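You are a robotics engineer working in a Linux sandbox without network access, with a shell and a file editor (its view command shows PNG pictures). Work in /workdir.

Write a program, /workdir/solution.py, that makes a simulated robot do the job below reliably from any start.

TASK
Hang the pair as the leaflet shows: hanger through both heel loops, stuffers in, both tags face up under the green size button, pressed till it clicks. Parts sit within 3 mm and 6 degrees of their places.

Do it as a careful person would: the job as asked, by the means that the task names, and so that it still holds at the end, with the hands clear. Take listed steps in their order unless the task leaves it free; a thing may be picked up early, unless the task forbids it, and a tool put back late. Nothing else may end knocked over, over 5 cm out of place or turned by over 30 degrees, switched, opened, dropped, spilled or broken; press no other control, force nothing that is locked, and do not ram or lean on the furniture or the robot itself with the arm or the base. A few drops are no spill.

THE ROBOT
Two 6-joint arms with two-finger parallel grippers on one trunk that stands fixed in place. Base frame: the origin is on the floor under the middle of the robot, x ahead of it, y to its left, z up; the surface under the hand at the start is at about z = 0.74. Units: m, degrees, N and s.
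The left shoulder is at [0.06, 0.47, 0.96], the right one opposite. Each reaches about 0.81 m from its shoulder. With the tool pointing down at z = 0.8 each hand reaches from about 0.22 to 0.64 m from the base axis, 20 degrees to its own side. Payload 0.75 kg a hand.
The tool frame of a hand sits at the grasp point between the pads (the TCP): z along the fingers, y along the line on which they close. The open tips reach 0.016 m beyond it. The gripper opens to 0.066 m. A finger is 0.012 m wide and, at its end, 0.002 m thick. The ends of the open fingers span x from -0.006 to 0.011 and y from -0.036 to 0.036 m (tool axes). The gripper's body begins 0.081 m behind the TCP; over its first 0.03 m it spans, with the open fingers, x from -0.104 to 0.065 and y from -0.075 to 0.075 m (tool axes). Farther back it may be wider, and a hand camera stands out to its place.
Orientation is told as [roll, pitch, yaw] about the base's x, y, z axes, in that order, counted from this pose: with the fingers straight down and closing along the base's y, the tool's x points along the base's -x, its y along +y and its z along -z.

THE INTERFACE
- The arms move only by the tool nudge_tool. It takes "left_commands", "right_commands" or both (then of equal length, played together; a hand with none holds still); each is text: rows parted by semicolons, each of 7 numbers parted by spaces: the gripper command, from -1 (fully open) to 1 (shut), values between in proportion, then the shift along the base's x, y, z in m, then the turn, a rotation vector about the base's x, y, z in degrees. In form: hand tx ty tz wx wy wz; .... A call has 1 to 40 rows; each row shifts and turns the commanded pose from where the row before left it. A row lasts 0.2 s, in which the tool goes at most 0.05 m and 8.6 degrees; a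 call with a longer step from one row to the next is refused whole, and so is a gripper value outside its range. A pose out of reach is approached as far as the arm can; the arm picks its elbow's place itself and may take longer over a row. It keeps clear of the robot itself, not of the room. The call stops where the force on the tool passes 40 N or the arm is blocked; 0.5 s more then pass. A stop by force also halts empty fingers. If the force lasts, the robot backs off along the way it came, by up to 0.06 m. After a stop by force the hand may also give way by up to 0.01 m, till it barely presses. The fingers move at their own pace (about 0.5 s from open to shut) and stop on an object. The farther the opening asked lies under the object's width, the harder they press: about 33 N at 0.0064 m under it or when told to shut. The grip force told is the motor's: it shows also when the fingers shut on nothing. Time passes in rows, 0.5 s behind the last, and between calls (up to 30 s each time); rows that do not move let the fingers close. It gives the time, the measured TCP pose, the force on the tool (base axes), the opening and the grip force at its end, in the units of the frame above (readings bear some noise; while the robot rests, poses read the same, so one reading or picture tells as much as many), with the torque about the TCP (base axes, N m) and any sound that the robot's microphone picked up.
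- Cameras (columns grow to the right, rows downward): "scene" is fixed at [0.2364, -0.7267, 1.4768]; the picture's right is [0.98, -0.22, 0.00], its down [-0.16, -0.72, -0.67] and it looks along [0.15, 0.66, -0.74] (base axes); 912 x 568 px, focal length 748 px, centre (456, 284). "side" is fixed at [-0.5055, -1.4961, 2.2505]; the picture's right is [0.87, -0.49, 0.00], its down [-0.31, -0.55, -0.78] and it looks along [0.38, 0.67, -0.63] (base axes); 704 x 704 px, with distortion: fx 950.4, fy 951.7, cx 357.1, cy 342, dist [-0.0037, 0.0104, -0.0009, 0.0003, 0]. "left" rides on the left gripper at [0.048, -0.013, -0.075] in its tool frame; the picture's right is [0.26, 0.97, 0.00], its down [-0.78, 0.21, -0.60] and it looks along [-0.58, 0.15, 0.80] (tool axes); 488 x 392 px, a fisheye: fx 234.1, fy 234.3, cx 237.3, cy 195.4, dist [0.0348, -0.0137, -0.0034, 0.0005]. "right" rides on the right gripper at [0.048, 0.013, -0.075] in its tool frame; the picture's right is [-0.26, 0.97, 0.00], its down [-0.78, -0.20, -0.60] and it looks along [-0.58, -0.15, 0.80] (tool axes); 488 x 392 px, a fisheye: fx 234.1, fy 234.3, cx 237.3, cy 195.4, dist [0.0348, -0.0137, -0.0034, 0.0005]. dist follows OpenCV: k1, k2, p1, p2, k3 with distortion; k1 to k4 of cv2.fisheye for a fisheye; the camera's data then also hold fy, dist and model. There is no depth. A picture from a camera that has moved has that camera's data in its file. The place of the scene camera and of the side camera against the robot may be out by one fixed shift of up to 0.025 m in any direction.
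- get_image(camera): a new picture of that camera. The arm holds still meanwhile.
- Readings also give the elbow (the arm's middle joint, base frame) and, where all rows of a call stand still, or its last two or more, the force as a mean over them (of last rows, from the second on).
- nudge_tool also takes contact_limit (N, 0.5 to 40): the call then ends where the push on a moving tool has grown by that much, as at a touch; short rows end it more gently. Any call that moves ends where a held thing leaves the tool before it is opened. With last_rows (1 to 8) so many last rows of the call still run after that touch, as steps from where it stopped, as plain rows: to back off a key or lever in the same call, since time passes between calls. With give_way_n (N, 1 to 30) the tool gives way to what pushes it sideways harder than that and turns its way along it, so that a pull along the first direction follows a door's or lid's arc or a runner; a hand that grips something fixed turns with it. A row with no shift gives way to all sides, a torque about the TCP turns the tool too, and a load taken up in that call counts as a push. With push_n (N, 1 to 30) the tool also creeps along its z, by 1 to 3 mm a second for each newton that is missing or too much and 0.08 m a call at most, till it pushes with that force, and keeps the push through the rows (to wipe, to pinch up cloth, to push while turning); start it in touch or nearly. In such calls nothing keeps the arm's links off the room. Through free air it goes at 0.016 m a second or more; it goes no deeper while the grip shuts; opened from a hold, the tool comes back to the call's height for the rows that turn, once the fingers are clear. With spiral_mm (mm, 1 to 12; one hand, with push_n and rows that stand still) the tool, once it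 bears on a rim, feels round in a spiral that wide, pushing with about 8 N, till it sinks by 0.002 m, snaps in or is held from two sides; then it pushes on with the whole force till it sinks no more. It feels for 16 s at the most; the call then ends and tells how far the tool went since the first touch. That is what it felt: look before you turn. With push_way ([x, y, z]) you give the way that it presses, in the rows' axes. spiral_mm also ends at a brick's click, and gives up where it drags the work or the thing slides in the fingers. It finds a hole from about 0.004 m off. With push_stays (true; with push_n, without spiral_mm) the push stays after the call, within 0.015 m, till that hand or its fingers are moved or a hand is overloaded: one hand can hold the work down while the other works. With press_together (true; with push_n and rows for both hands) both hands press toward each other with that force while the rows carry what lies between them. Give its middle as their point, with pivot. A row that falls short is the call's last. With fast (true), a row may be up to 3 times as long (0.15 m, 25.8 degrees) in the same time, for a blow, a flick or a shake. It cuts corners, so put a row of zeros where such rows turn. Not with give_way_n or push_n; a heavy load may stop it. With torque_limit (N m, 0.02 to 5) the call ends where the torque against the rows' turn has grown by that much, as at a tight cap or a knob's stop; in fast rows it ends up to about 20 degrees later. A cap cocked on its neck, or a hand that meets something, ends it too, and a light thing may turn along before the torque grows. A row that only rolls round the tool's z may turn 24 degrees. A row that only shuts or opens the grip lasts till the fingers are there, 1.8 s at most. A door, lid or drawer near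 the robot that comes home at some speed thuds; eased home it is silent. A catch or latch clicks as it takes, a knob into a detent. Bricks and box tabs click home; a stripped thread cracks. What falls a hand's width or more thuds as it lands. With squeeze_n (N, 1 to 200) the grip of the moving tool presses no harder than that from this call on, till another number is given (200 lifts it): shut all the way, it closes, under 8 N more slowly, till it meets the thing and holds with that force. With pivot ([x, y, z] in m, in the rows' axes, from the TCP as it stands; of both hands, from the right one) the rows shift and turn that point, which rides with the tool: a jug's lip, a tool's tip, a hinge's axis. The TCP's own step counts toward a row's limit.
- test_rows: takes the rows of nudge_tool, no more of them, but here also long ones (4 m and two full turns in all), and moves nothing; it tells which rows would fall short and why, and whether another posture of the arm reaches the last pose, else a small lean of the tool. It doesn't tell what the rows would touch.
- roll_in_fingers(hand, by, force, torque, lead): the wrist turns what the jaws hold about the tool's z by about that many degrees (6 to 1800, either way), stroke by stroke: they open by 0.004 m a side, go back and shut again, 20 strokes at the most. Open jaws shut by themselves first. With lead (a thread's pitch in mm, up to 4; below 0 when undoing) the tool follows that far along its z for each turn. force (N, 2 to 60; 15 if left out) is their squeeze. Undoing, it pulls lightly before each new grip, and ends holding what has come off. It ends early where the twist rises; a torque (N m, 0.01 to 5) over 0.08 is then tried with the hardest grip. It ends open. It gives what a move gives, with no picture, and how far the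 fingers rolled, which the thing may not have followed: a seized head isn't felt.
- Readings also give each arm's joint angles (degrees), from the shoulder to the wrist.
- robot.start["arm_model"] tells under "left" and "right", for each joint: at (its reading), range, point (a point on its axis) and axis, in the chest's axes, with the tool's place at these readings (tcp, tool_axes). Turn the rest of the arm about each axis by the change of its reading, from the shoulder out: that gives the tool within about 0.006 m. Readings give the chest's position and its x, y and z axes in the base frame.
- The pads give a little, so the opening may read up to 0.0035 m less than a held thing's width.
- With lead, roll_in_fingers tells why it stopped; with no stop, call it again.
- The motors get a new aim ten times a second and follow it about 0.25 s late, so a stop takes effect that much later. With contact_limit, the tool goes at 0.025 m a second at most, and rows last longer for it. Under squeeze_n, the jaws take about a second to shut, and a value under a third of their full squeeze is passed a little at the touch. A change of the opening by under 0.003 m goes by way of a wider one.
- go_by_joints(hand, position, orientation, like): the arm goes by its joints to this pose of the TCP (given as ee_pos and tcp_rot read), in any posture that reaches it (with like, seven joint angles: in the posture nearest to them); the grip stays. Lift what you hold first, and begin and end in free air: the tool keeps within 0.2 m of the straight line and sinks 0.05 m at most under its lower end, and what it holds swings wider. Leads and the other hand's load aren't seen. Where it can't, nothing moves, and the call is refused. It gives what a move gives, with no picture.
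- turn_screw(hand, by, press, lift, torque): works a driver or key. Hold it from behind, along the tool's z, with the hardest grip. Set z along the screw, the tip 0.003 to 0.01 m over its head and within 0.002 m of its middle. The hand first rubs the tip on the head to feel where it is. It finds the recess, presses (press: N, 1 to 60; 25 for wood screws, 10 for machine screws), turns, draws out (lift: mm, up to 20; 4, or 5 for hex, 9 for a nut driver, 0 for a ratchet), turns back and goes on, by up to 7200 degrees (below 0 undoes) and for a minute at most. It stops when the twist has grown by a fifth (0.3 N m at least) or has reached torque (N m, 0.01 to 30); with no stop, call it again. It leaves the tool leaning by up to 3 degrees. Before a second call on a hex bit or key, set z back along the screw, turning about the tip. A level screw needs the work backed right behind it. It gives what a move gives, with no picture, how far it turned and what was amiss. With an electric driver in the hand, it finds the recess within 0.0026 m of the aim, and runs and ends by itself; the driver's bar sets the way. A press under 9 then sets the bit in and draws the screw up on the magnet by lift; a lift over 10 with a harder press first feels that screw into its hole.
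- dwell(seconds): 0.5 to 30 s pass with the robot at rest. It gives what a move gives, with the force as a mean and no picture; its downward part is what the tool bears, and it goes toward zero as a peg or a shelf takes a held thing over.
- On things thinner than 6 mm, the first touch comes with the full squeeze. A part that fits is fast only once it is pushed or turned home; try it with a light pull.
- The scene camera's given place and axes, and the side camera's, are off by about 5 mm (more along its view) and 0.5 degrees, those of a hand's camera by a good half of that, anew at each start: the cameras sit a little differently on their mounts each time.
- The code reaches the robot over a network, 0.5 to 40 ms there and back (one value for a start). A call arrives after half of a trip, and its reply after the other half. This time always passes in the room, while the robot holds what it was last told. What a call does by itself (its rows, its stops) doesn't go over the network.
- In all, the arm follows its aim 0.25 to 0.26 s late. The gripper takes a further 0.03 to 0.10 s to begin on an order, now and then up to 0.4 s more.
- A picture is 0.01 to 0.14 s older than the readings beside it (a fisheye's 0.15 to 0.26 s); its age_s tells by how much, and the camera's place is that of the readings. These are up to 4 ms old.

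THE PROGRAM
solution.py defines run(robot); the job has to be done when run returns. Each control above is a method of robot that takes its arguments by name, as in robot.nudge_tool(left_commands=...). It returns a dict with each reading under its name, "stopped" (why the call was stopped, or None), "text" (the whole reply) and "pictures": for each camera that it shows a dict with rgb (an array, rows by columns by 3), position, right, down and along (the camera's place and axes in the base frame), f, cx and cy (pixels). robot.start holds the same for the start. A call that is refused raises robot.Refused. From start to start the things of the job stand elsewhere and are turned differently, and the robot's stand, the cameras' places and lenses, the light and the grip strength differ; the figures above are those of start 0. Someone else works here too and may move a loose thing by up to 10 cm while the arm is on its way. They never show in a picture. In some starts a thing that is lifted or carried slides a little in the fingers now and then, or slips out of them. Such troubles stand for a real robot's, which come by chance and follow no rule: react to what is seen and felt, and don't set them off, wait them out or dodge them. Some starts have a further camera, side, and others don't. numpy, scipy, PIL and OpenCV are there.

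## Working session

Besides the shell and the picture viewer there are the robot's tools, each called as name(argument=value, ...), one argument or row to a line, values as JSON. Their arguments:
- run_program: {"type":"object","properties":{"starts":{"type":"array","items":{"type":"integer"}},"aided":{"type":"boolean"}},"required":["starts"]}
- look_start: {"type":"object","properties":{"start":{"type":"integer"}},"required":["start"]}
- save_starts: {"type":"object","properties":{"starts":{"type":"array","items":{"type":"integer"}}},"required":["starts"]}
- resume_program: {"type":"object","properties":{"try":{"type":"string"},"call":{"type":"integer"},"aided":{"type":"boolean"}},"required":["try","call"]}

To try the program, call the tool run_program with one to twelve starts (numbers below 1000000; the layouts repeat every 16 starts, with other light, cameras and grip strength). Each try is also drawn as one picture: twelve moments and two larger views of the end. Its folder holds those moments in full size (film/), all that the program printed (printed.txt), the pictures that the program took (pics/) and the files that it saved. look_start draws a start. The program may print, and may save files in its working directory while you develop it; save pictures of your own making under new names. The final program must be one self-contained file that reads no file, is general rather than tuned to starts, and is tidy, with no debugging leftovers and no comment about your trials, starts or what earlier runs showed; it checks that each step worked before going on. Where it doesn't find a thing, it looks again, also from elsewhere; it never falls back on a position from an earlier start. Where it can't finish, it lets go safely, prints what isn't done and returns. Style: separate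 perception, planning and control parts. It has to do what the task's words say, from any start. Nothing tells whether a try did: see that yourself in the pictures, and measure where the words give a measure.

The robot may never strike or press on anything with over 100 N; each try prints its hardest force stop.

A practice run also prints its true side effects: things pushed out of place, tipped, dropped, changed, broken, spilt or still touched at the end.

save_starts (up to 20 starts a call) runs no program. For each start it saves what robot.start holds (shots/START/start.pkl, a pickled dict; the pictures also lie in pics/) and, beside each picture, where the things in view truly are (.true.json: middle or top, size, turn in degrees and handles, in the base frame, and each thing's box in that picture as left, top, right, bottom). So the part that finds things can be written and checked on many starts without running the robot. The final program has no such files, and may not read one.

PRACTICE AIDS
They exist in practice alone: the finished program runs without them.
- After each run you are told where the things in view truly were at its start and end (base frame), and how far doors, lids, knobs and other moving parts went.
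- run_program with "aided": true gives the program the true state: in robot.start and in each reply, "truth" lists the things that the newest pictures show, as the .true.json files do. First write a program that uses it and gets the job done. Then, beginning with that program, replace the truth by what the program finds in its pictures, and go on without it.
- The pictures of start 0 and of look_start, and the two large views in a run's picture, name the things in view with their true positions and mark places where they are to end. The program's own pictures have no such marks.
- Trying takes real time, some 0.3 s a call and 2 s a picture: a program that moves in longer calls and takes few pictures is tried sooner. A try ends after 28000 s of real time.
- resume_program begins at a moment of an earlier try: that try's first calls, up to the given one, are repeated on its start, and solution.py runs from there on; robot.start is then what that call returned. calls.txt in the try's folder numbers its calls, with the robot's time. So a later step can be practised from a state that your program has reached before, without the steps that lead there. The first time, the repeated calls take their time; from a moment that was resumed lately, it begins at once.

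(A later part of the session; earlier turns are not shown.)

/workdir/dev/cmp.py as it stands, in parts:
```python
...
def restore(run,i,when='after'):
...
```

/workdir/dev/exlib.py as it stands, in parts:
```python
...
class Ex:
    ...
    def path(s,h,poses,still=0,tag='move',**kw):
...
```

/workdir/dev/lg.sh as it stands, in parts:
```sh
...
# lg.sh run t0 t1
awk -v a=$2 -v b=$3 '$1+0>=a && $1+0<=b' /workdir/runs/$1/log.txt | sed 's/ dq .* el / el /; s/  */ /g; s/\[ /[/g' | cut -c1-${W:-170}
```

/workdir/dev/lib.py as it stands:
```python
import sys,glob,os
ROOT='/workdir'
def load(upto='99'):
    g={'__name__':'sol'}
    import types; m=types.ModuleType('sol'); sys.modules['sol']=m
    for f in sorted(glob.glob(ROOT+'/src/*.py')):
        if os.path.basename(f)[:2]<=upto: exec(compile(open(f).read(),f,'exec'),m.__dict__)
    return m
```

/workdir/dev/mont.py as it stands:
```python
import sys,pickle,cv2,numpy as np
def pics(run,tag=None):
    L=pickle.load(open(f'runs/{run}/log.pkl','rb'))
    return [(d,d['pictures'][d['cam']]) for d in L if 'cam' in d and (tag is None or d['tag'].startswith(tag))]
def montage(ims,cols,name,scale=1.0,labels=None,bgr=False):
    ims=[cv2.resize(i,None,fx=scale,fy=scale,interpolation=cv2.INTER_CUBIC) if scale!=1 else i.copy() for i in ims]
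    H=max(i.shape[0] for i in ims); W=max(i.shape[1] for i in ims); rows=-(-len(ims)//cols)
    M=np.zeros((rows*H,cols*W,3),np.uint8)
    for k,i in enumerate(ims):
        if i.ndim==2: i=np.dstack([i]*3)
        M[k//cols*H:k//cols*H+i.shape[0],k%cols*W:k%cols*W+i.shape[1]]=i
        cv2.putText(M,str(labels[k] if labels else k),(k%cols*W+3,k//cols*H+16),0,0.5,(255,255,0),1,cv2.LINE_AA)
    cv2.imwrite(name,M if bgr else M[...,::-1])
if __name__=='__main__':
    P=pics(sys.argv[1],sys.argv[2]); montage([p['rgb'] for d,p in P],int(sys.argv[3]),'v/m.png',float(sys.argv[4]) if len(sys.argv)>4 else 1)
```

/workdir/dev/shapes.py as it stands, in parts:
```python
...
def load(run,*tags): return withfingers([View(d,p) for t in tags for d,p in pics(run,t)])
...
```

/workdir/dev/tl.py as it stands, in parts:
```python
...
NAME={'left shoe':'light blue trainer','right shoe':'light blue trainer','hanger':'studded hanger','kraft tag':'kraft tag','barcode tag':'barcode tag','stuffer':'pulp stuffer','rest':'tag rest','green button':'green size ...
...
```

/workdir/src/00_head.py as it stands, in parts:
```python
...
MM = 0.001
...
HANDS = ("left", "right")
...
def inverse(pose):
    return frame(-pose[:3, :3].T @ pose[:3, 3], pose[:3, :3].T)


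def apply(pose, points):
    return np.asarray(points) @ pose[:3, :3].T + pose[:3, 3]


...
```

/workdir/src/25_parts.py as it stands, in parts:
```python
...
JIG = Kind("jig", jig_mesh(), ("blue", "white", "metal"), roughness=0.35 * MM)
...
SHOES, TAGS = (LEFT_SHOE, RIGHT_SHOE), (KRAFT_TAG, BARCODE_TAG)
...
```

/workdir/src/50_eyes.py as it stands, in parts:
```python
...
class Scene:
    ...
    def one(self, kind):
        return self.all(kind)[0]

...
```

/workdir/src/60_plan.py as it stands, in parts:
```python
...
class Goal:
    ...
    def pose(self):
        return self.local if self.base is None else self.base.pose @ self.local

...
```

View /workdir/v/o.png

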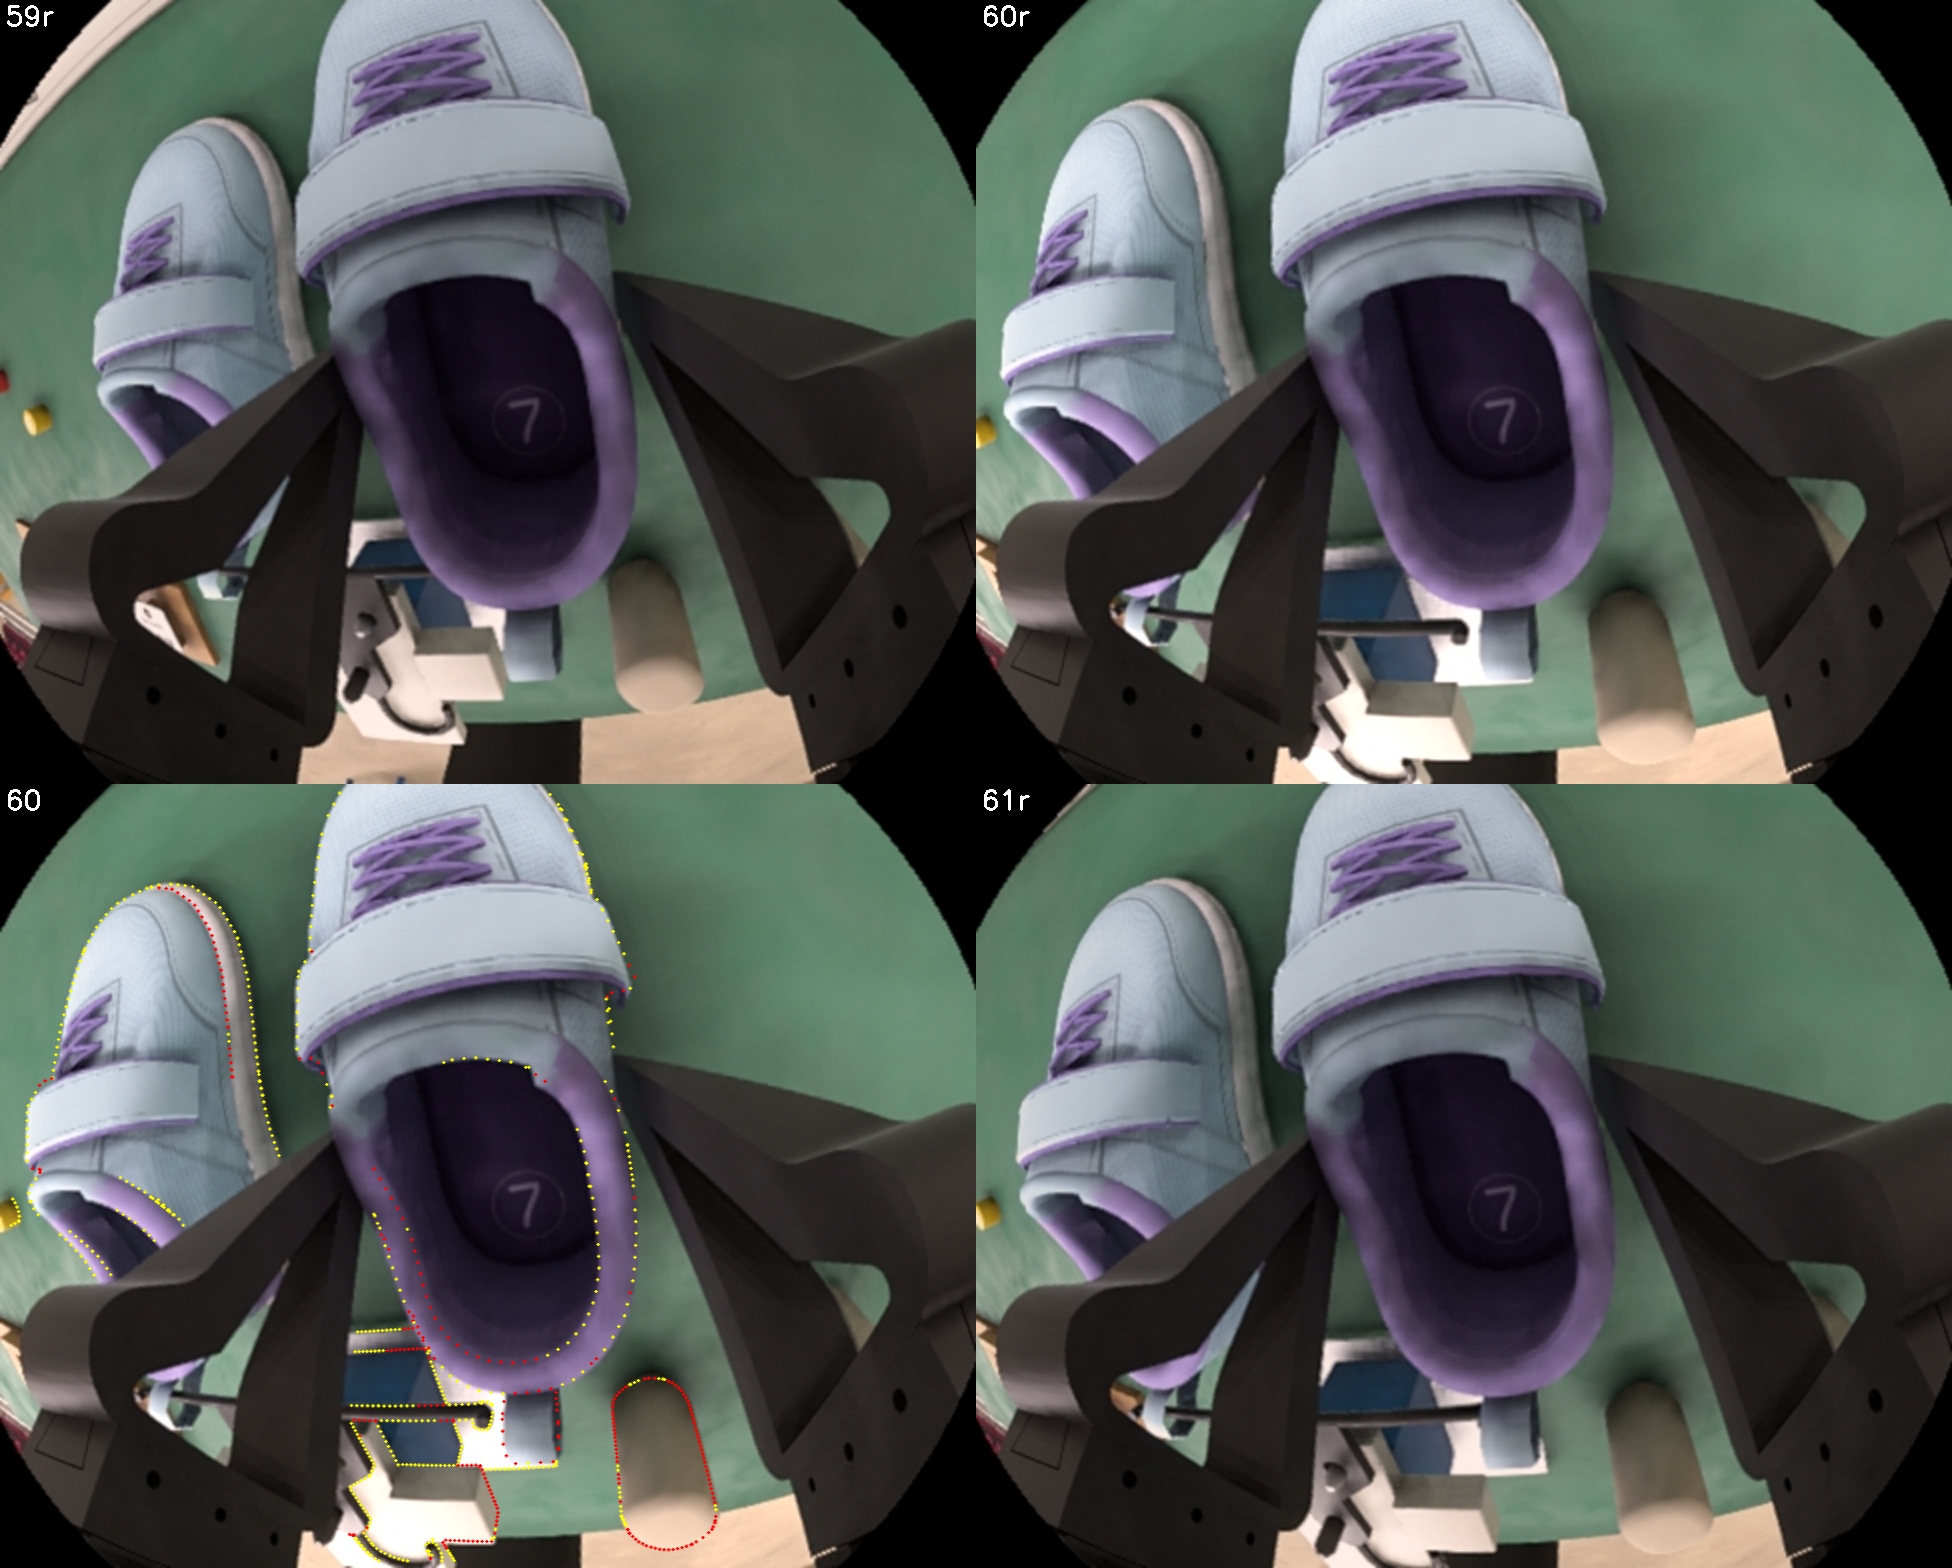

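```bash
cd /workdir/dev && cat > /tmp/a.py <<'E'
from cmp import *
run=sys.argv[1]
for i in map(int,sys.argv[3:]):
    sc,d,pic=restore(run,i); T=d['truth']
    if isinstance(T,dict): T=T['things']
    for x in T:
        if x['name'] in sys.argv[2].split(','): print(i,{k:v for k,v in x.items() if k not in('box',)})
    for t in sc.things:
        if t.name in sys.argv[2].split(','):
            P=inverse(sc.one(JIG).pose)@t.pose
            print('    est',t.name,np.round(P[:3,3]/MM,1),np.round(Rotation.from_matrix(P[:3,:3]).as_euler('xyz',degrees=True),1))
E
cp /tmp/a.py ft.py; python ft.py 020_start15 "right shoe,hanger" 53 58 59 60 61 62 63 | cut -c1-330; cd ..; for r in 020_start2 020_start5 020_start8 020_start15 019_start1 019_start6; do echo $r; grep -E "mv . n3 1[45]\.[0-9]mm" runs/$r/log.txt | sed 's/ dq .* el / el /; s/  */ /g' | head -6; done
```

```text
    est right shoe [  73.  -126.    -0.9] [  0.3  -0.5 -79.5]
    est hanger [ 0.2 -0.4 70.2] [-0.1  0.  -0.1]
    est right shoe [ 19.5 -73.2  80.6] [0.2 0.1 0.1]
    est hanger [ 0.3 -0.4 70.1] [-0.1  0.  -0.2]
    est right shoe [ 20.6 -73.1  29.2] [ 0.1  0.1 -0.1]
    est hanger [ 0.3 -0.4 70.1] [-0.1 -0.  -0.2]
    est right shoe [ 17.  -72.4   2.5] [-0.6  0.1 -0.3]
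    est hanger [ 0.3 -0.4 70.1] [-0.1 -0.1 -0.2]
    est right shoe [ 20.5 -64.1   3.3] [-0.7  0.2  0.2]
    est hanger [ 0.3 -0.4 70. ] [-0.  -0.1 -0.1]
    est right shoe [ 20.1 -63.6   3.9] [-0.6  0.5  0.4]
    est hanger [ 0.3 -0.4 70. ] [ 0.1 -0.  -0.1]
    est right shoe [ 19.  -63.7   5.9] [-0.4  2.   0.7]
    est hanger [ 0.3 -0.4 69.9] [ 0.2 -0.  -0. ]
020_start2
 67.8 mv l n3 14.1mm err [-0.2 1. 0.1] [0. 0.1 0.2] el 49 F [-7.9, 8.5, -3.1]
 122.5 mv r n3 14.6mm err [-1.1 0.4 -1.3] [0.2 0.5 0. ] el 95 F [-6.0, 1.8, -2.9]
 213.8 mv r n3 15.4mm err [-0.4 0.1 1.1] [-0.1 0. -0.2] el 46 F [-14.0, -11.3, -2.5]
 216.1 mv r n3 14.6mm err [0.4 0.5 0.3] [-0. -0.2 -0. ] el 51 F [-12.2, -9.0, -2.8]
 262.3 mv r n3 15.5mm err [ 0.5 -1.4 -0.4] [ 0. 0.1 -0.1] el 63 F [5.7, 3.9, -1.2]
 265.9 mv r n3 14.1mm err [-0.5 -0.9 -2.3] [-0.2 0.2 -0. ] el 59 F [10.6, 7.2, -2.9]
020_start5
 136.8 mv r n3 15.2mm err [-0.9 -1.3 0.7] [-0. 0.2 -0.1] el 114 F [-7.1, -6.4, -2.1]
 257.3 mv l n3 15.8mm err [-0.6 0.8 0.5] [-0.1 0.1 0. ] el 65 F [-4.9, 5.6, -1.7]
 259.6 mv l n3 15.0mm err [ 0.1 -0. -1.1] [ 0. -0. 0.1] el 60 F [6.7, -6.8, -1.7]
 361.0 mv r n3 14.8mm err [0.7 0.6 1.4] [ 0.1 -0. -0.1] el 55 F [-3.9, -4.8, 0.1]
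 363.2 mv r n3 14.1mm err [ 1. 0.3 -1. ] [ 0.2 -0.1 -0.2] el 50 F [14.6, 15.3, -2.0]
 392.9 mv r n3 15.4mm err [-0.9 -0.9 -0.7] [-0.2 0.1 -0.2] el 88 F [-6.9, -9.1, -2.8]
020_start8
 68.7 mv l n3 14.2mm err [0.1 0.1 0.4] [0. 0.1 0.1] el 72 F [-7.8, 16.3, -1.9]
 155.4 mv r n3 14.5mm err [ 1.6 -0.8 1. ] [ 0.1 -0.3 -0.1] el 64 F [8.1, 14.5, -2.5]
 160.7 mv r n3 14.2mm err [-0.3 0.5 -0.5] [ 0.1 -0.1 0.2] el 69 F [-2.4, -2.5, -2.9]
 197.6 mv r n3 15.7mm err [-0.9 -0.2 -0.3] [0. 0.2 0. ] el 94 F [-6.9, -4.3, -2.0]
 243.4 mv r n3 15.2mm err [-0.4 -0.1 0.6] [-0.1 -0.1 -0. ] el 78 F [-2.4, -3.7, -1.3]
 245.9 mv r n3 14.4mm err [ 0.3 -1.1 0.4] [-0.2 0. 0.1] el 74 F [-8.0, -9.4, -3.1]
020_start15
 96.0 mv l n3 14.3mm err [0.5 0.5 1. ] [-0.1 -0. -0.2] el 70 F [0.0, 1.8, -1.6]
 162.9 mv r n3 14.6mm err [-0.9 -0.3 -1.8] [-0. 0.2 -0. ] el 114 F [-4.1, -1.0, -4.5]
 233.6 mv r n3 14.4mm err [-0.9 0.7 1.3] [0. 0.1 0.1] el 58 F [-9.2, -9.0, -1.7]
 326.6 mv r n3 15.1mm err [ 4. -6.9 0.3] [-0.8 0.2 0.5] el 63 F [-12.3, -11.3, -2.3]
 444.4 mv r n3 15.2mm err [-4.9 13.2 2.4] [ 1.2 0.3 -0.2] el 77 F [-6.1, -3.6, -1.7]
 446.9 mv r n3 14.3mm err [-6.2 12.2 -1.5] [ 0.8 0.8 -0.4] el 77 F [8.0, 2.9, -3.5]
019_start1
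 62.1 mv l n3 14.6mm err [ 0.5 -0.2 1. ] [-0.1 -0.2 -0.1] el 72 F [3.3, -6.6, -1.0]
 133.5 mv r n3 15.9mm err [ 0.9 -0.5 -1.7] [-0. 0.2 -0.1] el 57 F [0.7, 1.1, -1.8]
 182.5 mv r n3 15.0mm err [-0.9 0.4 0.2] [0. 0.1 0.2] el 76 F [-2.8, -0.9, -2.0]
 184.7 mv r n3 14.1mm err [ 0.1 0.3 -0.8] [0.1 0. 0. ] el 72 F [-0.1, -1.1, -2.8]
 392.9 mv l n3 15.9mm err [ 0.9 -1.7 0.4] [-0.1 0. 0.1] el 92 F [3.4, -5.1, -1.0]
019_start6
 62.8 mv l n3 14.6mm err [ 0.5 -0.3 0.2] [-0.1 -0.2 0.1] el 74 F [2.5, -4.2, -0.5]
 92.9 mv l n3 15.1mm err [-0.2 -0.1 -0.7] [ 0.1 -0. -0.1] el 88 F [-4.7, 9.6, -1.6]
 149.2 mv r n3 15.4mm err [-0.9 0.6 -2.8] [ 0. 0.1 -0.2] el 73 F [3.2, 4.8, -3.2]
 193.1 mv r n3 14.1mm err [-1. -1.8 -1.2] [-0.1 0.2 0. ] el 89 F [-7.5, -7.2, -2.9]
 196.5 mv r n3 14.1mm err [ 0.2 0.2 -1.1] [-0.2 0. 0.1] el 85 F [-5.2, -5.4, -2.7]
```

```bash
cd /workdir/dev && cat tl.py | head -30; python - <<'E'
from cmp import *
for i in (59,60,61,62,63):
    sc,d,pic=restore('020_start15',i); T=d['truth']
    if isinstance(T,dict): T=T['things']
    for x in T:
        if x['name'] in (NAME['right shoe'],NAME['hanger']): print(i,{k:v for k,v in x.items() if k not in('box',)})
E
python - <<'E'
import sys; sys.path.insert(0,'/workdir/dev')
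from cmp import *
ims=[]
for i in (60,61,62,63):
    sc,d,pic=restore('020_start15',i)
    ims.append(cv2.resize(pic.rgb[270:392,160:320],None,fx=6,fy=6,interpolation=cv2.INTER_CUBIC))
cv2.imwrite('/workdir/v/o.png',np.vstack([np.hstack(ims[:2]),np.hstack(ims[2:])])[...,::-1])
E
```

```text
import sys,time,pickle,json,glob; sys.path.insert(0,'/workdir/dev')
import lib
S=lib.load('98'); globals().update({k:v for k,v in S.__dict__.items() if not k.startswith('__')})
from mont import pics,montage
np.set_printoptions(suppress=True,linewidth=200,precision=2)
def shot(n): return pickle.load(open(f'/workdir/shots/{n}/start.pkl','rb'))
def truth(n):
    T={}
    for f in glob.glob(f'/workdir/shots/{n}/pics/*.true.json'):
        for t in json.load(open(f))['things']: T[t['name'],tuple(t['centre'])]=t
    return list(T.values())
CEN={'light blue trainer':82.3,'studded hanger':-25.7,'kraft tag':-19.9,'barcode tag':-19.9}
NAME={'left shoe':'light blue trainer','right shoe':'light blue trainer','hanger':'studded hanger','kraft tag':'kraft tag','barcode tag':'barcode tag','stuffer':'pulp stuffer','rest':'tag rest','green button':'green size button','yellow button':'yellow size button','red button':'red size button'}
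def tpose(t): return flat(*t['centre'][:2],t['foot_top_z'][0],(t['yaw']+90)*DEG)@flat(-CEN.get(t['name'],0)*MM,0)
def draw(scene,cam,pic,things=None,scale=1.5,crop=None):
    im=cv2.resize(pic.rgb,None,fx=scale,fy=scale,interpolation=cv2.INTER_CUBIC)
    for t in things or scene.things:
        if not t.found: continue
        v=scene.view(cam,pic,[t]); P=inverse(scene.cameras[cam].pose)@t.pose
        try: o=v.outline(t.kind.mesh,P)
        except Exception as e: print('draw',t.name,e); continue
        if not len(o): continue
        o.scan(4); r,wt=o.matches(P,1.3)
        for p,w in zip((o.pixels+.5)*scale-.5,wt): cv2.circle(im,(int(p[0]*16),int(p[1]*16)),16,(255,255,0) if w>0.3 else (255,0,0),-1,cv2.LINE_AA,4)
    return im
def loadscene(n):
    sc=pickle.load(open(f'/tmp/scene{n}.pkl','rb')) if isinstance(n,int) else n
    K={k.name:k for k in [v for v in S.__dict__.values() if isinstance(v,Kind)]+OTHER_BUTTONS}
    for t in sc.things: t.kind=K[t.kind.name]
    return sc
59 {'name': 'studded hanger', 'centre': [0.456, -0.05, 0.819], 'size': [0.124, 0.092, 0.019], 'yaw': -91.0, 'tilt': 0, 'foot_top_z': [0.809, 0.828]}
59 {'name': 'light blue trainer', 'centre': [0.581, -0.007, 0.782], 'size': [0.072, 0.181, 0.083], 'yaw': -89.0, 'tilt': 0, 'foot_top_z': [0.74, 0.823]}
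59 {'name': 'light blue trainer', 'centre': [0.585, -0.123, 0.811], 'size': [0.072, 0.181, 0.083], 'yaw': -89.0, 'tilt': 2, 'foot_top_z': [0.768, 0.855]}
60 {'name': 'studded hanger', 'centre': [0.456, -0.05, 0.819], 'size': [0.124, 0.092, 0.019], 'yaw': -91.0, 'tilt': 0, 'foot_top_z': [0.809, 0.828]}
60 {'name': 'light blue trainer', 'centre': [0.581, -0.007, 0.782], 'size': [0.072, 0.181, 0.083], 'yaw': -89.0, 'tilt': 0, 'foot_top_z': [0.74, 0.823]}
60 {'name': 'light blue trainer', 'centre': [0.581, -0.122, 0.784], 'size': [0.072, 0.181, 0.083], 'yaw': -89.0, 'tilt': 3, 'foot_top_z': [0.74, 0.829]}
61 {'name': 'studded hanger', 'centre': [0.456, -0.051, 0.819], 'size': [0.124, 0.092, 0.019], 'yaw': -87.0, 'tilt': 0, 'foot_top_z': [0.809, 0.828]}
61 {'name': 'light blue trainer', 'centre': [0.581, -0.007, 0.782], 'size': [0.072, 0.181, 0.083], 'yaw': -89.0, 'tilt': 0, 'foot_top_z': [0.74, 0.823]}
61 {'name': 'light blue trainer', 'centre': [0.585, -0.113, 0.784], 'size': [0.072, 0.181, 0.083], 'yaw': -88.0, 'tilt': 3, 'foot_top_z': [0.738, 0.83]}
62 {'name': 'studded hanger', 'centre': [0.456, -0.051, 0.819], 'size': [0.124, 0.092, 0.019], 'yaw': -86.0, 'tilt': 1, 'foot_top_z': [0.809, 0.829]}
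62 {'name': 'light blue trainer', 'centre': [0.581, -0.007, 0.782], 'size': [0.072, 0.181, 0.083], 'yaw': -89.0, 'tilt': 0, 'foot_top_z': [0.74, 0.823]}
62 {'name': 'light blue trainer', 'centre': [0.585, -0.112, 0.784], 'size': [0.072, 0.181, 0.083], 'yaw': -88.0, 'tilt': 3, 'foot_top_z': [0.738, 0.83]}
63 {'name': 'studded hanger', 'centre': [0.456, -0.051, 0.819], 'size': [0.124, 0.092, 0.019], 'yaw': -86.0, 'tilt': 1, 'foot_top_z': [0.809, 0.829]}
63 {'name': 'light blue trainer', 'centre': [0.581, -0.007, 0.782], 'size': [0.072, 0.181, 0.083], 'yaw': -89.0, 'tilt': 0, 'foot_top_z': [0.74, 0.823]}
63 {'name': 'light blue trainer', 'centre': [0.585, -0.112, 0.784], 'size': [0.072, 0.181, 0.083], 'yaw': -88.0, 'tilt': 3, 'foot_top_z': [0.738, 0.831]}
```

View /workdir/v/o.png

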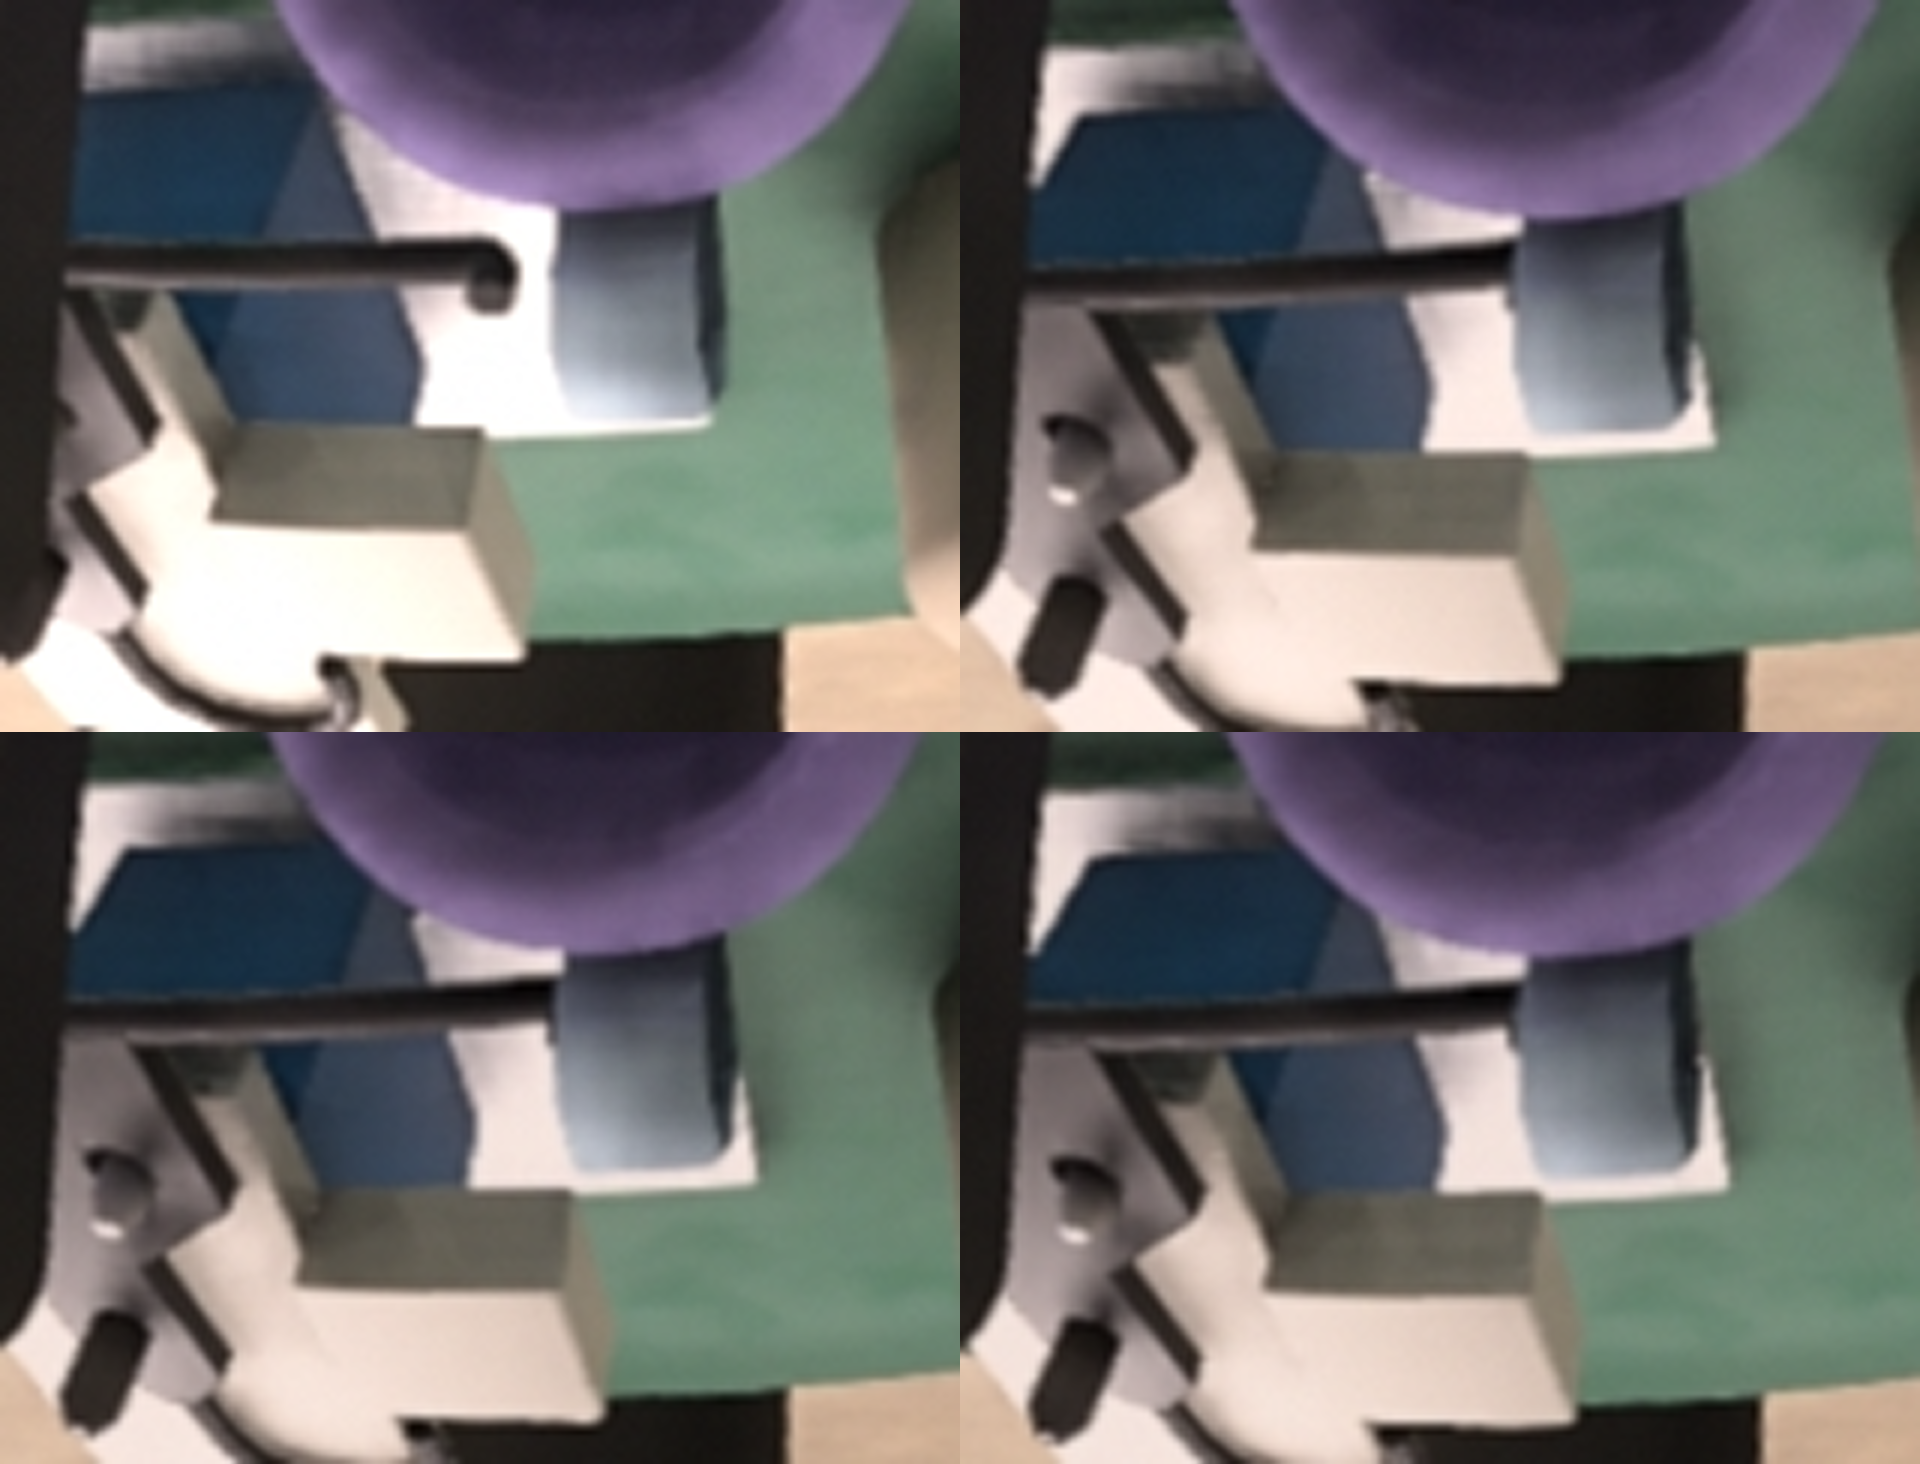

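```bash
cd /workdir/dev && cat > ft.py <<'E'
from cmp import *
import os
# held shoe: true tilt and span against the estimate
for run in sys.argv[1:]:
    print(run)
    for f in sorted(glob.glob(f'/workdir/runs/{run}/st/*.pkl')):
        i=int(os.path.basename(f)[:3])
        d=pickle.load(open(f,'rb'))
        if d['camera'] not in HANDS or i>75: continue
        fr=d['after']['frames']
        sc,d,pic=restore(run,i); T=d['truth']
        if isinstance(T,dict): T=T['things']
        for t in sc.things:
            if t.kind in SHOES and t.held:
                m=apply(t.pose,[.0823,0,.0415]); c=[x for x in T if x['name']==NAME[t.name]]
                if not c: continue
                x=min(c,key=lambda x:np.linalg.norm(np.array(x['centre'][:2])-m[:2]))
                C=apply(t.pose,np.array(list(itertools.product((-.0082,.1728),(-.036,.036),(0,.083)))))
                e=Rotation.from_matrix(t.pose[:3,:3]).as_euler('xyz',degrees=True)
                print(' ',i,t.name,'est z %.1f roll %.1f pitch %.1f span %.1f'%(m[2]/MM,e[0],e[1],np.ptp(C[:,2])/MM),'| true z %.0f tilt %d span %.0f'%(x['centre'][2]/MM,x['tilt'],np.diff(x['foot_top_z'])[0]/MM),' yaw %.1f %d'%(e[2],x['yaw']+90))
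E
python ft.py 020_start15 020_start2 020_start8 019_start1 | cut -c1-150
```

```text
020_start15
  21 left shoe est z 782.3 roll 0.5 pitch -0.7 span 85.7 | true z 782 tilt 0 span 84  yaw -20.0 -19
  22 left shoe est z 805.7 roll 0.6 pitch -0.4 span 85.1 | true z 805 tilt 0 span 84  yaw -20.0 -19
  23 left shoe est z 799.9 roll 0.0 pitch 0.3 span 84.0 | true z 800 tilt 1 span 88  yaw -67.5 -67
  24 left shoe est z 784.1 roll -0.1 pitch 0.3 span 84.2 | true z 784 tilt 1 span 87  yaw -67.4 -67
  25 left shoe est z 782.7 roll 0.3 pitch -0.2 span 83.9 | true z 782 tilt 0 span 85  yaw -67.5 -67
  31 left shoe est z 782.1 roll 0.2 pitch -0.7 span 85.4 | true z 782 tilt 0 span 84  yaw -67.8 -67
  32 left shoe est z 806.4 roll 0.4 pitch -0.7 span 85.6 | true z 806 tilt 0 span 84  yaw -67.9 -67
  33 left shoe est z 864.2 roll 0.1 pitch 0.2 span 83.7 | true z 863 tilt 2 span 89  yaw -0.4 1
  34 left shoe est z 810.6 roll 0.2 pitch 0.1 span 83.4 | true z 809 tilt 2 span 89  yaw -0.1 1
  35 left shoe est z 811.4 roll -0.1 pitch 0.2 span 83.6 | true z 810 tilt 2 span 90  yaw -0.2 1
  36 left shoe est z 784.2 roll 0.0 pitch 0.1 span 83.2 | true z 783 tilt 1 span 88  yaw -0.3 1
  37 left shoe est z 782.3 roll 0.2 pitch -0.3 span 84.1 | true z 782 tilt 0 span 84  yaw 0.2 2
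  38 left shoe est z 784.3 roll 0.4 pitch -0.3 span 84.5 | true z 784 tilt 1 span 86  yaw 0.1 1
  39 left shoe est z 783.7 roll 0.4 pitch -0.2 span 84.1 | true z 783 tilt 1 span 86  yaw -0.0 1
  56 right shoe est z 780.9 roll 1.3 pitch -0.5 span 86.2 | true z 782 tilt 0 span 84  yaw -80.4 -79
  57 right shoe est z 805.1 roll 1.2 pitch -0.6 span 86.2 | true z 806 tilt 0 span 84  yaw -80.6 -79
  58 right shoe est z 861.8 roll 0.3 pitch 0.1 span 83.6 | true z 862 tilt 2 span 87  yaw -0.1 1
  59 right shoe est z 810.5 roll 0.1 pitch 0.1 span 83.4 | true z 811 tilt 2 span 87  yaw -0.3 1
  60 right shoe est z 783.7 roll -0.5 pitch 0.1 span 84.0 | true z 784 tilt 3 span 89  yaw -0.6 1
  61 right shoe est z 784.5 roll -0.7 pitch 0.1 span 84.3 | true z 784 tilt 3 span 92  yaw 0.0 2
  62 right shoe est z 784.6 roll -0.6 pitch 0.5 span 85.4 | true z 784 tilt 3 span 92  yaw 0.2 2
  63 right shoe est z 784.4 roll -0.4 pitch 2.0 span 89.7 | true z 784 tilt 3 span 93  yaw 0.4 2
  64 right shoe est z 784.1 roll -0.1 pitch 2.6 span 91.4 | true z 784 tilt 3 span 92  yaw 0.9 2
  65 right shoe est z 783.7 roll 0.8 pitch 1.6 span 89.0 | true z 783 tilt 2 span 89  yaw 0.1 1
  66 right shoe est z 783.9 roll 0.1 pitch 1.1 span 86.7 | true z 783 tilt 2 span 91  yaw -0.5 1
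  67 right shoe est z 783.9 roll 0.3 pitch 1.5 span 88.2 | true z 784 tilt 2 span 91  yaw -0.6 1
  68 right shoe est z 797.9 roll 4.0 pitch 10.1 span 118.1 | true z 798 tilt 12 span 123  yaw -0.1 1
  69 right shoe est z 863.3 roll 1.9 pitch -2.7 span 93.9 | true z 863 tilt 2 span 91  yaw -0.5 1
  70 right shoe est z 884.1 roll 4.5 pitch -1.6 span 93.3 | true z 883 tilt 3 span 90  yaw -0.7 1
  71 right shoe est z 803.8 roll 1.3 pitch -0.5 span 86.3 | true z 804 tilt 0 span 85  yaw 44.5 46
  72 right shoe est z 787.7 roll 0.3 pitch -0.5 span 85.1 | true z 787 tilt 1 span 86  yaw 45.1 46
  73 right shoe est z 785.7 roll -0.1 pitch 0.3 span 84.2 | true z 785 tilt 2 span 88  yaw 44.8 46
  74 right shoe est z 785.9 roll 0.1 pitch 0.3 span 84.2 | true z 786 tilt 2 span 88  yaw 44.7 46
  75 right shoe est z 782.9 roll 0.3 pitch -0.0 span 83.4 | true z 783 tilt 1 span 86  yaw 45.0 46
020_start2
  17 left shoe est z 781.4 roll -0.3 pitch -0.3 span 84.2 | true z 782 tilt 0 span 84  yaw -167.1 193
  18 left shoe est z 803.2 roll -0.2 pitch -0.4 span 84.6 | true z 804 tilt 0 span 84  yaw -167.3 193
  19 left shoe est z 799.1 roll -0.3 pitch -0.7 span 85.5 | true z 800 tilt 1 span 86  yaw -112.7 248
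  20 left shoe est z 784.3 roll -0.5 pitch 0.0 span 83.7 | true z 785 tilt 1 span 86  yaw -112.3 248
  21 left shoe est z 782.5 roll -0.3 pitch -0.1 span 83.7 | true z 783 tilt 1 span 85  yaw -112.6 248
  27 left shoe est z 780.9 roll 0.0 pitch 0.1 span 83.4 | true z 782 tilt 0 span 83  yaw -112.5 247
  28 left shoe est z 804.5 roll 0.0 pitch 0.3 span 83.8 | true z 805 tilt 0 span 84  yaw -112.9 247
  29 left shoe est z 872.1 roll -0.7 pitch 1.4 span 88.3 | true z 870 tilt 2 span 90  yaw 0.3 0
  30 left shoe est z 812.2 roll -0.4 pitch 0.0 span 83.6 | true z 810 tilt 1 span 86  yaw 0.4 0
  31 left shoe est z 784.2 roll -0.0 pitch -0.4 span 84.2 | true z 782 tilt 0 span 85  yaw 0.3 0
  32 left shoe est z 783.3 roll 0.2 pitch -0.5 span 84.8 | true z 782 tilt 0 span 84  yaw 0.0 0
  33 left shoe est z 785.3 roll 0.1 pitch -0.3 span 84.2 | true z 784 tilt 1 span 85  yaw -0.0 0
  34 left shoe est z 784.9 roll -0.1 pitch -0.2 span 83.7 | true z 783 tilt 1 span 86  yaw 0.1 0
  35 left shoe est z 784.1 roll 0.0 pitch 0.0 span 83.2 | true z 782 tilt 1 span 85  yaw -0.0 0
  41 right shoe est z 781.6 roll -0.3 pitch 0.3 span 84.3 | true z 782 tilt 0 span 84  yaw 46.1 46
  42 right shoe est z 804.5 roll -0.2 pitch 0.6 span 85.1 | true z 805 tilt 0 span 84  yaw 45.9 46
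  43 right shoe est z 863.0 roll -0.1 pitch -0.2 span 83.9 | true z 863 tilt 0 span 85  yaw -0.2 0
  44 right shoe est z 811.3 roll -0.2 pitch 0.1 span 83.7 | true z 811 tilt 0 span 84  yaw 0.0 0
  45 right shoe est z 783.7 roll -0.1 pitch 0.2 span 83.6 | true z 784 tilt 0 span 84  yaw -0.1 0
  46 right shoe est z 783.9 roll -0.0 pitch -0.1 span 83.4 | true z 784 tilt 0 span 85  yaw -0.1 0
  47 right shoe est z 783.0 roll 0.2 pitch 0.1 span 83.6 | true z 783 tilt 0 span 84  yaw 0.0 0
  48 right shoe est z 784.6 roll 0.4 pitch -0.4 span 84.8 | true z 785 tilt 1 span 86  yaw 0.2 1
  49 right shoe est z 783.5 roll 0.6 pitch -0.5 span 85.2 | true z 784 tilt 1 span 87  yaw 0.3 1
020_start8
  18 left shoe est z 781.4 roll 0.7 pitch -0.6 span 85.8 | true z 782 tilt 0 span 84  yaw 86.7 88
  19 left shoe est z 805.6 roll 0.9 pitch -0.5 span 85.8 | true z 806 tilt 0 span 84  yaw 86.9 88
  20 left shoe est z 862.2 roll 0.2 pitch 0.6 span 85.0 | true z 861 tilt 2 span 90  yaw 0.5 1
  21 left shoe est z 811.5 roll -0.1 pitch 0.2 span 83.8 | true z 811 tilt 2 span 88  yaw -0.1 1
  22 left shoe est z 783.7 roll -0.5 pitch -0.1 span 83.8 | true z 784 tilt 2 span 87  yaw -0.0 1
  23 left shoe est z 784.8 roll 0.3 pitch -0.2 span 84.1 | true z 785 tilt 1 span 87  yaw 0.2 1
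  24 left shoe est z 784.0 roll 0.5 pitch -0.1 span 83.9 | true z 784 tilt 1 span 87  yaw -0.0 1
  25 left shoe est z 783.6 roll 0.2 pitch -0.3 span 84.2 | true z 783 tilt 1 span 87  yaw 0.4 1
  26 left shoe est z 783.9 roll 0.3 pitch -0.2 span 84.0 | true z 783 tilt 1 span 88  yaw 0.4 1
  42 right shoe est z 782.0 roll 0.2 pitch 0.2 span 83.8 | true z 782 tilt 0 span 84  yaw -59.9 -60
  43 right shoe est z 806.1 roll 0.1 pitch 0.6 span 84.9 | true z 806 tilt 0 span 84  yaw -59.7 -60
  44 right shoe est z 864.8 roll 0.4 pitch 0.8 span 85.9 | true z 864 tilt 0 span 84  yaw -0.5 0
  45 right shoe est z 811.6 roll 0.4 pitch -0.5 span 84.9 | true z 811 tilt 2 span 89  yaw -0.1 0
  46 right shoe est z 784.0 roll -0.2 pitch -0.1 span 83.6 | true z 783 tilt 1 span 88  yaw -0.3 0
  47 right shoe est z 784.4 roll -0.1 pitch -0.1 span 83.5 | true z 784 tilt 1 span 86  yaw -0.2 0
  48 right shoe est z 785.3 roll -0.2 pitch 0.2 span 83.8 | true z 784 tilt 1 span 86  yaw -0.1 0
  49 right shoe est z 783.2 roll 0.0 pitch 0.3 span 83.9 | true z 782 tilt 1 span 84  yaw -0.1 0
019_start1
  18 left shoe est z 781.8 roll 1.0 pitch -0.5 span 85.8 | true z 782 tilt 0 span 84  yaw -4.6 -4
  19 left shoe est z 804.9 roll 1.1 pitch -0.5 span 86.0 | true z 806 tilt 0 span 85  yaw -4.9 -4
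  20 left shoe est z 810.7 roll 0.3 pitch 0.1 span 83.6 | true z 811 tilt 1 span 86  yaw 0.2 1
  21 left shoe est z 783.9 roll 0.4 pitch -0.0 span 83.6 | true z 784 tilt 1 span 85  yaw -0.2 1
  22 left shoe est z 782.4 roll 0.1 pitch 0.3 span 84.2 | true z 783 tilt 1 span 86  yaw -0.2 1
  23 left shoe est z 784.0 roll 0.1 pitch 0.0 span 83.1 | true z 785 tilt 1 span 85  yaw -0.3 0
  24 left shoe est z 784.0 roll 0.1 pitch -0.0 span 83.2 | true z 785 tilt 1 span 84  yaw -0.3 0
  30 right shoe est z 781.8 roll 0.7 pitch -0.6 span 85.7 | true z 782 tilt 0 span 84  yaw -74.6 -74
  31 right shoe est z 806.0 roll 0.9 pitch -0.4 span 85.5 | true z 806 tilt 0 span 84  yaw -74.8 -74
  32 right shoe est z 810.9 roll 0.3 pitch 0.1 span 83.7 | true z 812 tilt 1 span 86  yaw -0.3 0
  33 right shoe est z 784.7 roll 0.3 pitch -0.1 span 83.8 | true z 786 tilt 1 span 85  yaw -0.3 0
  34 right shoe est z 783.9 roll 0.3 pitch 0.3 span 84.4 | true z 785 tilt 2 span 87  yaw 0.0 1
  35 right shoe est z 783.7 roll -0.0 pitch -0.1 span 83.5 | true z 785 tilt 2 span 86  yaw -0.4 1
  36 right shoe est z 783.7 roll -0.0 pitch -0.3 span 83.8 | true z 785 tilt 2 span 86  yaw -0.4 1
```

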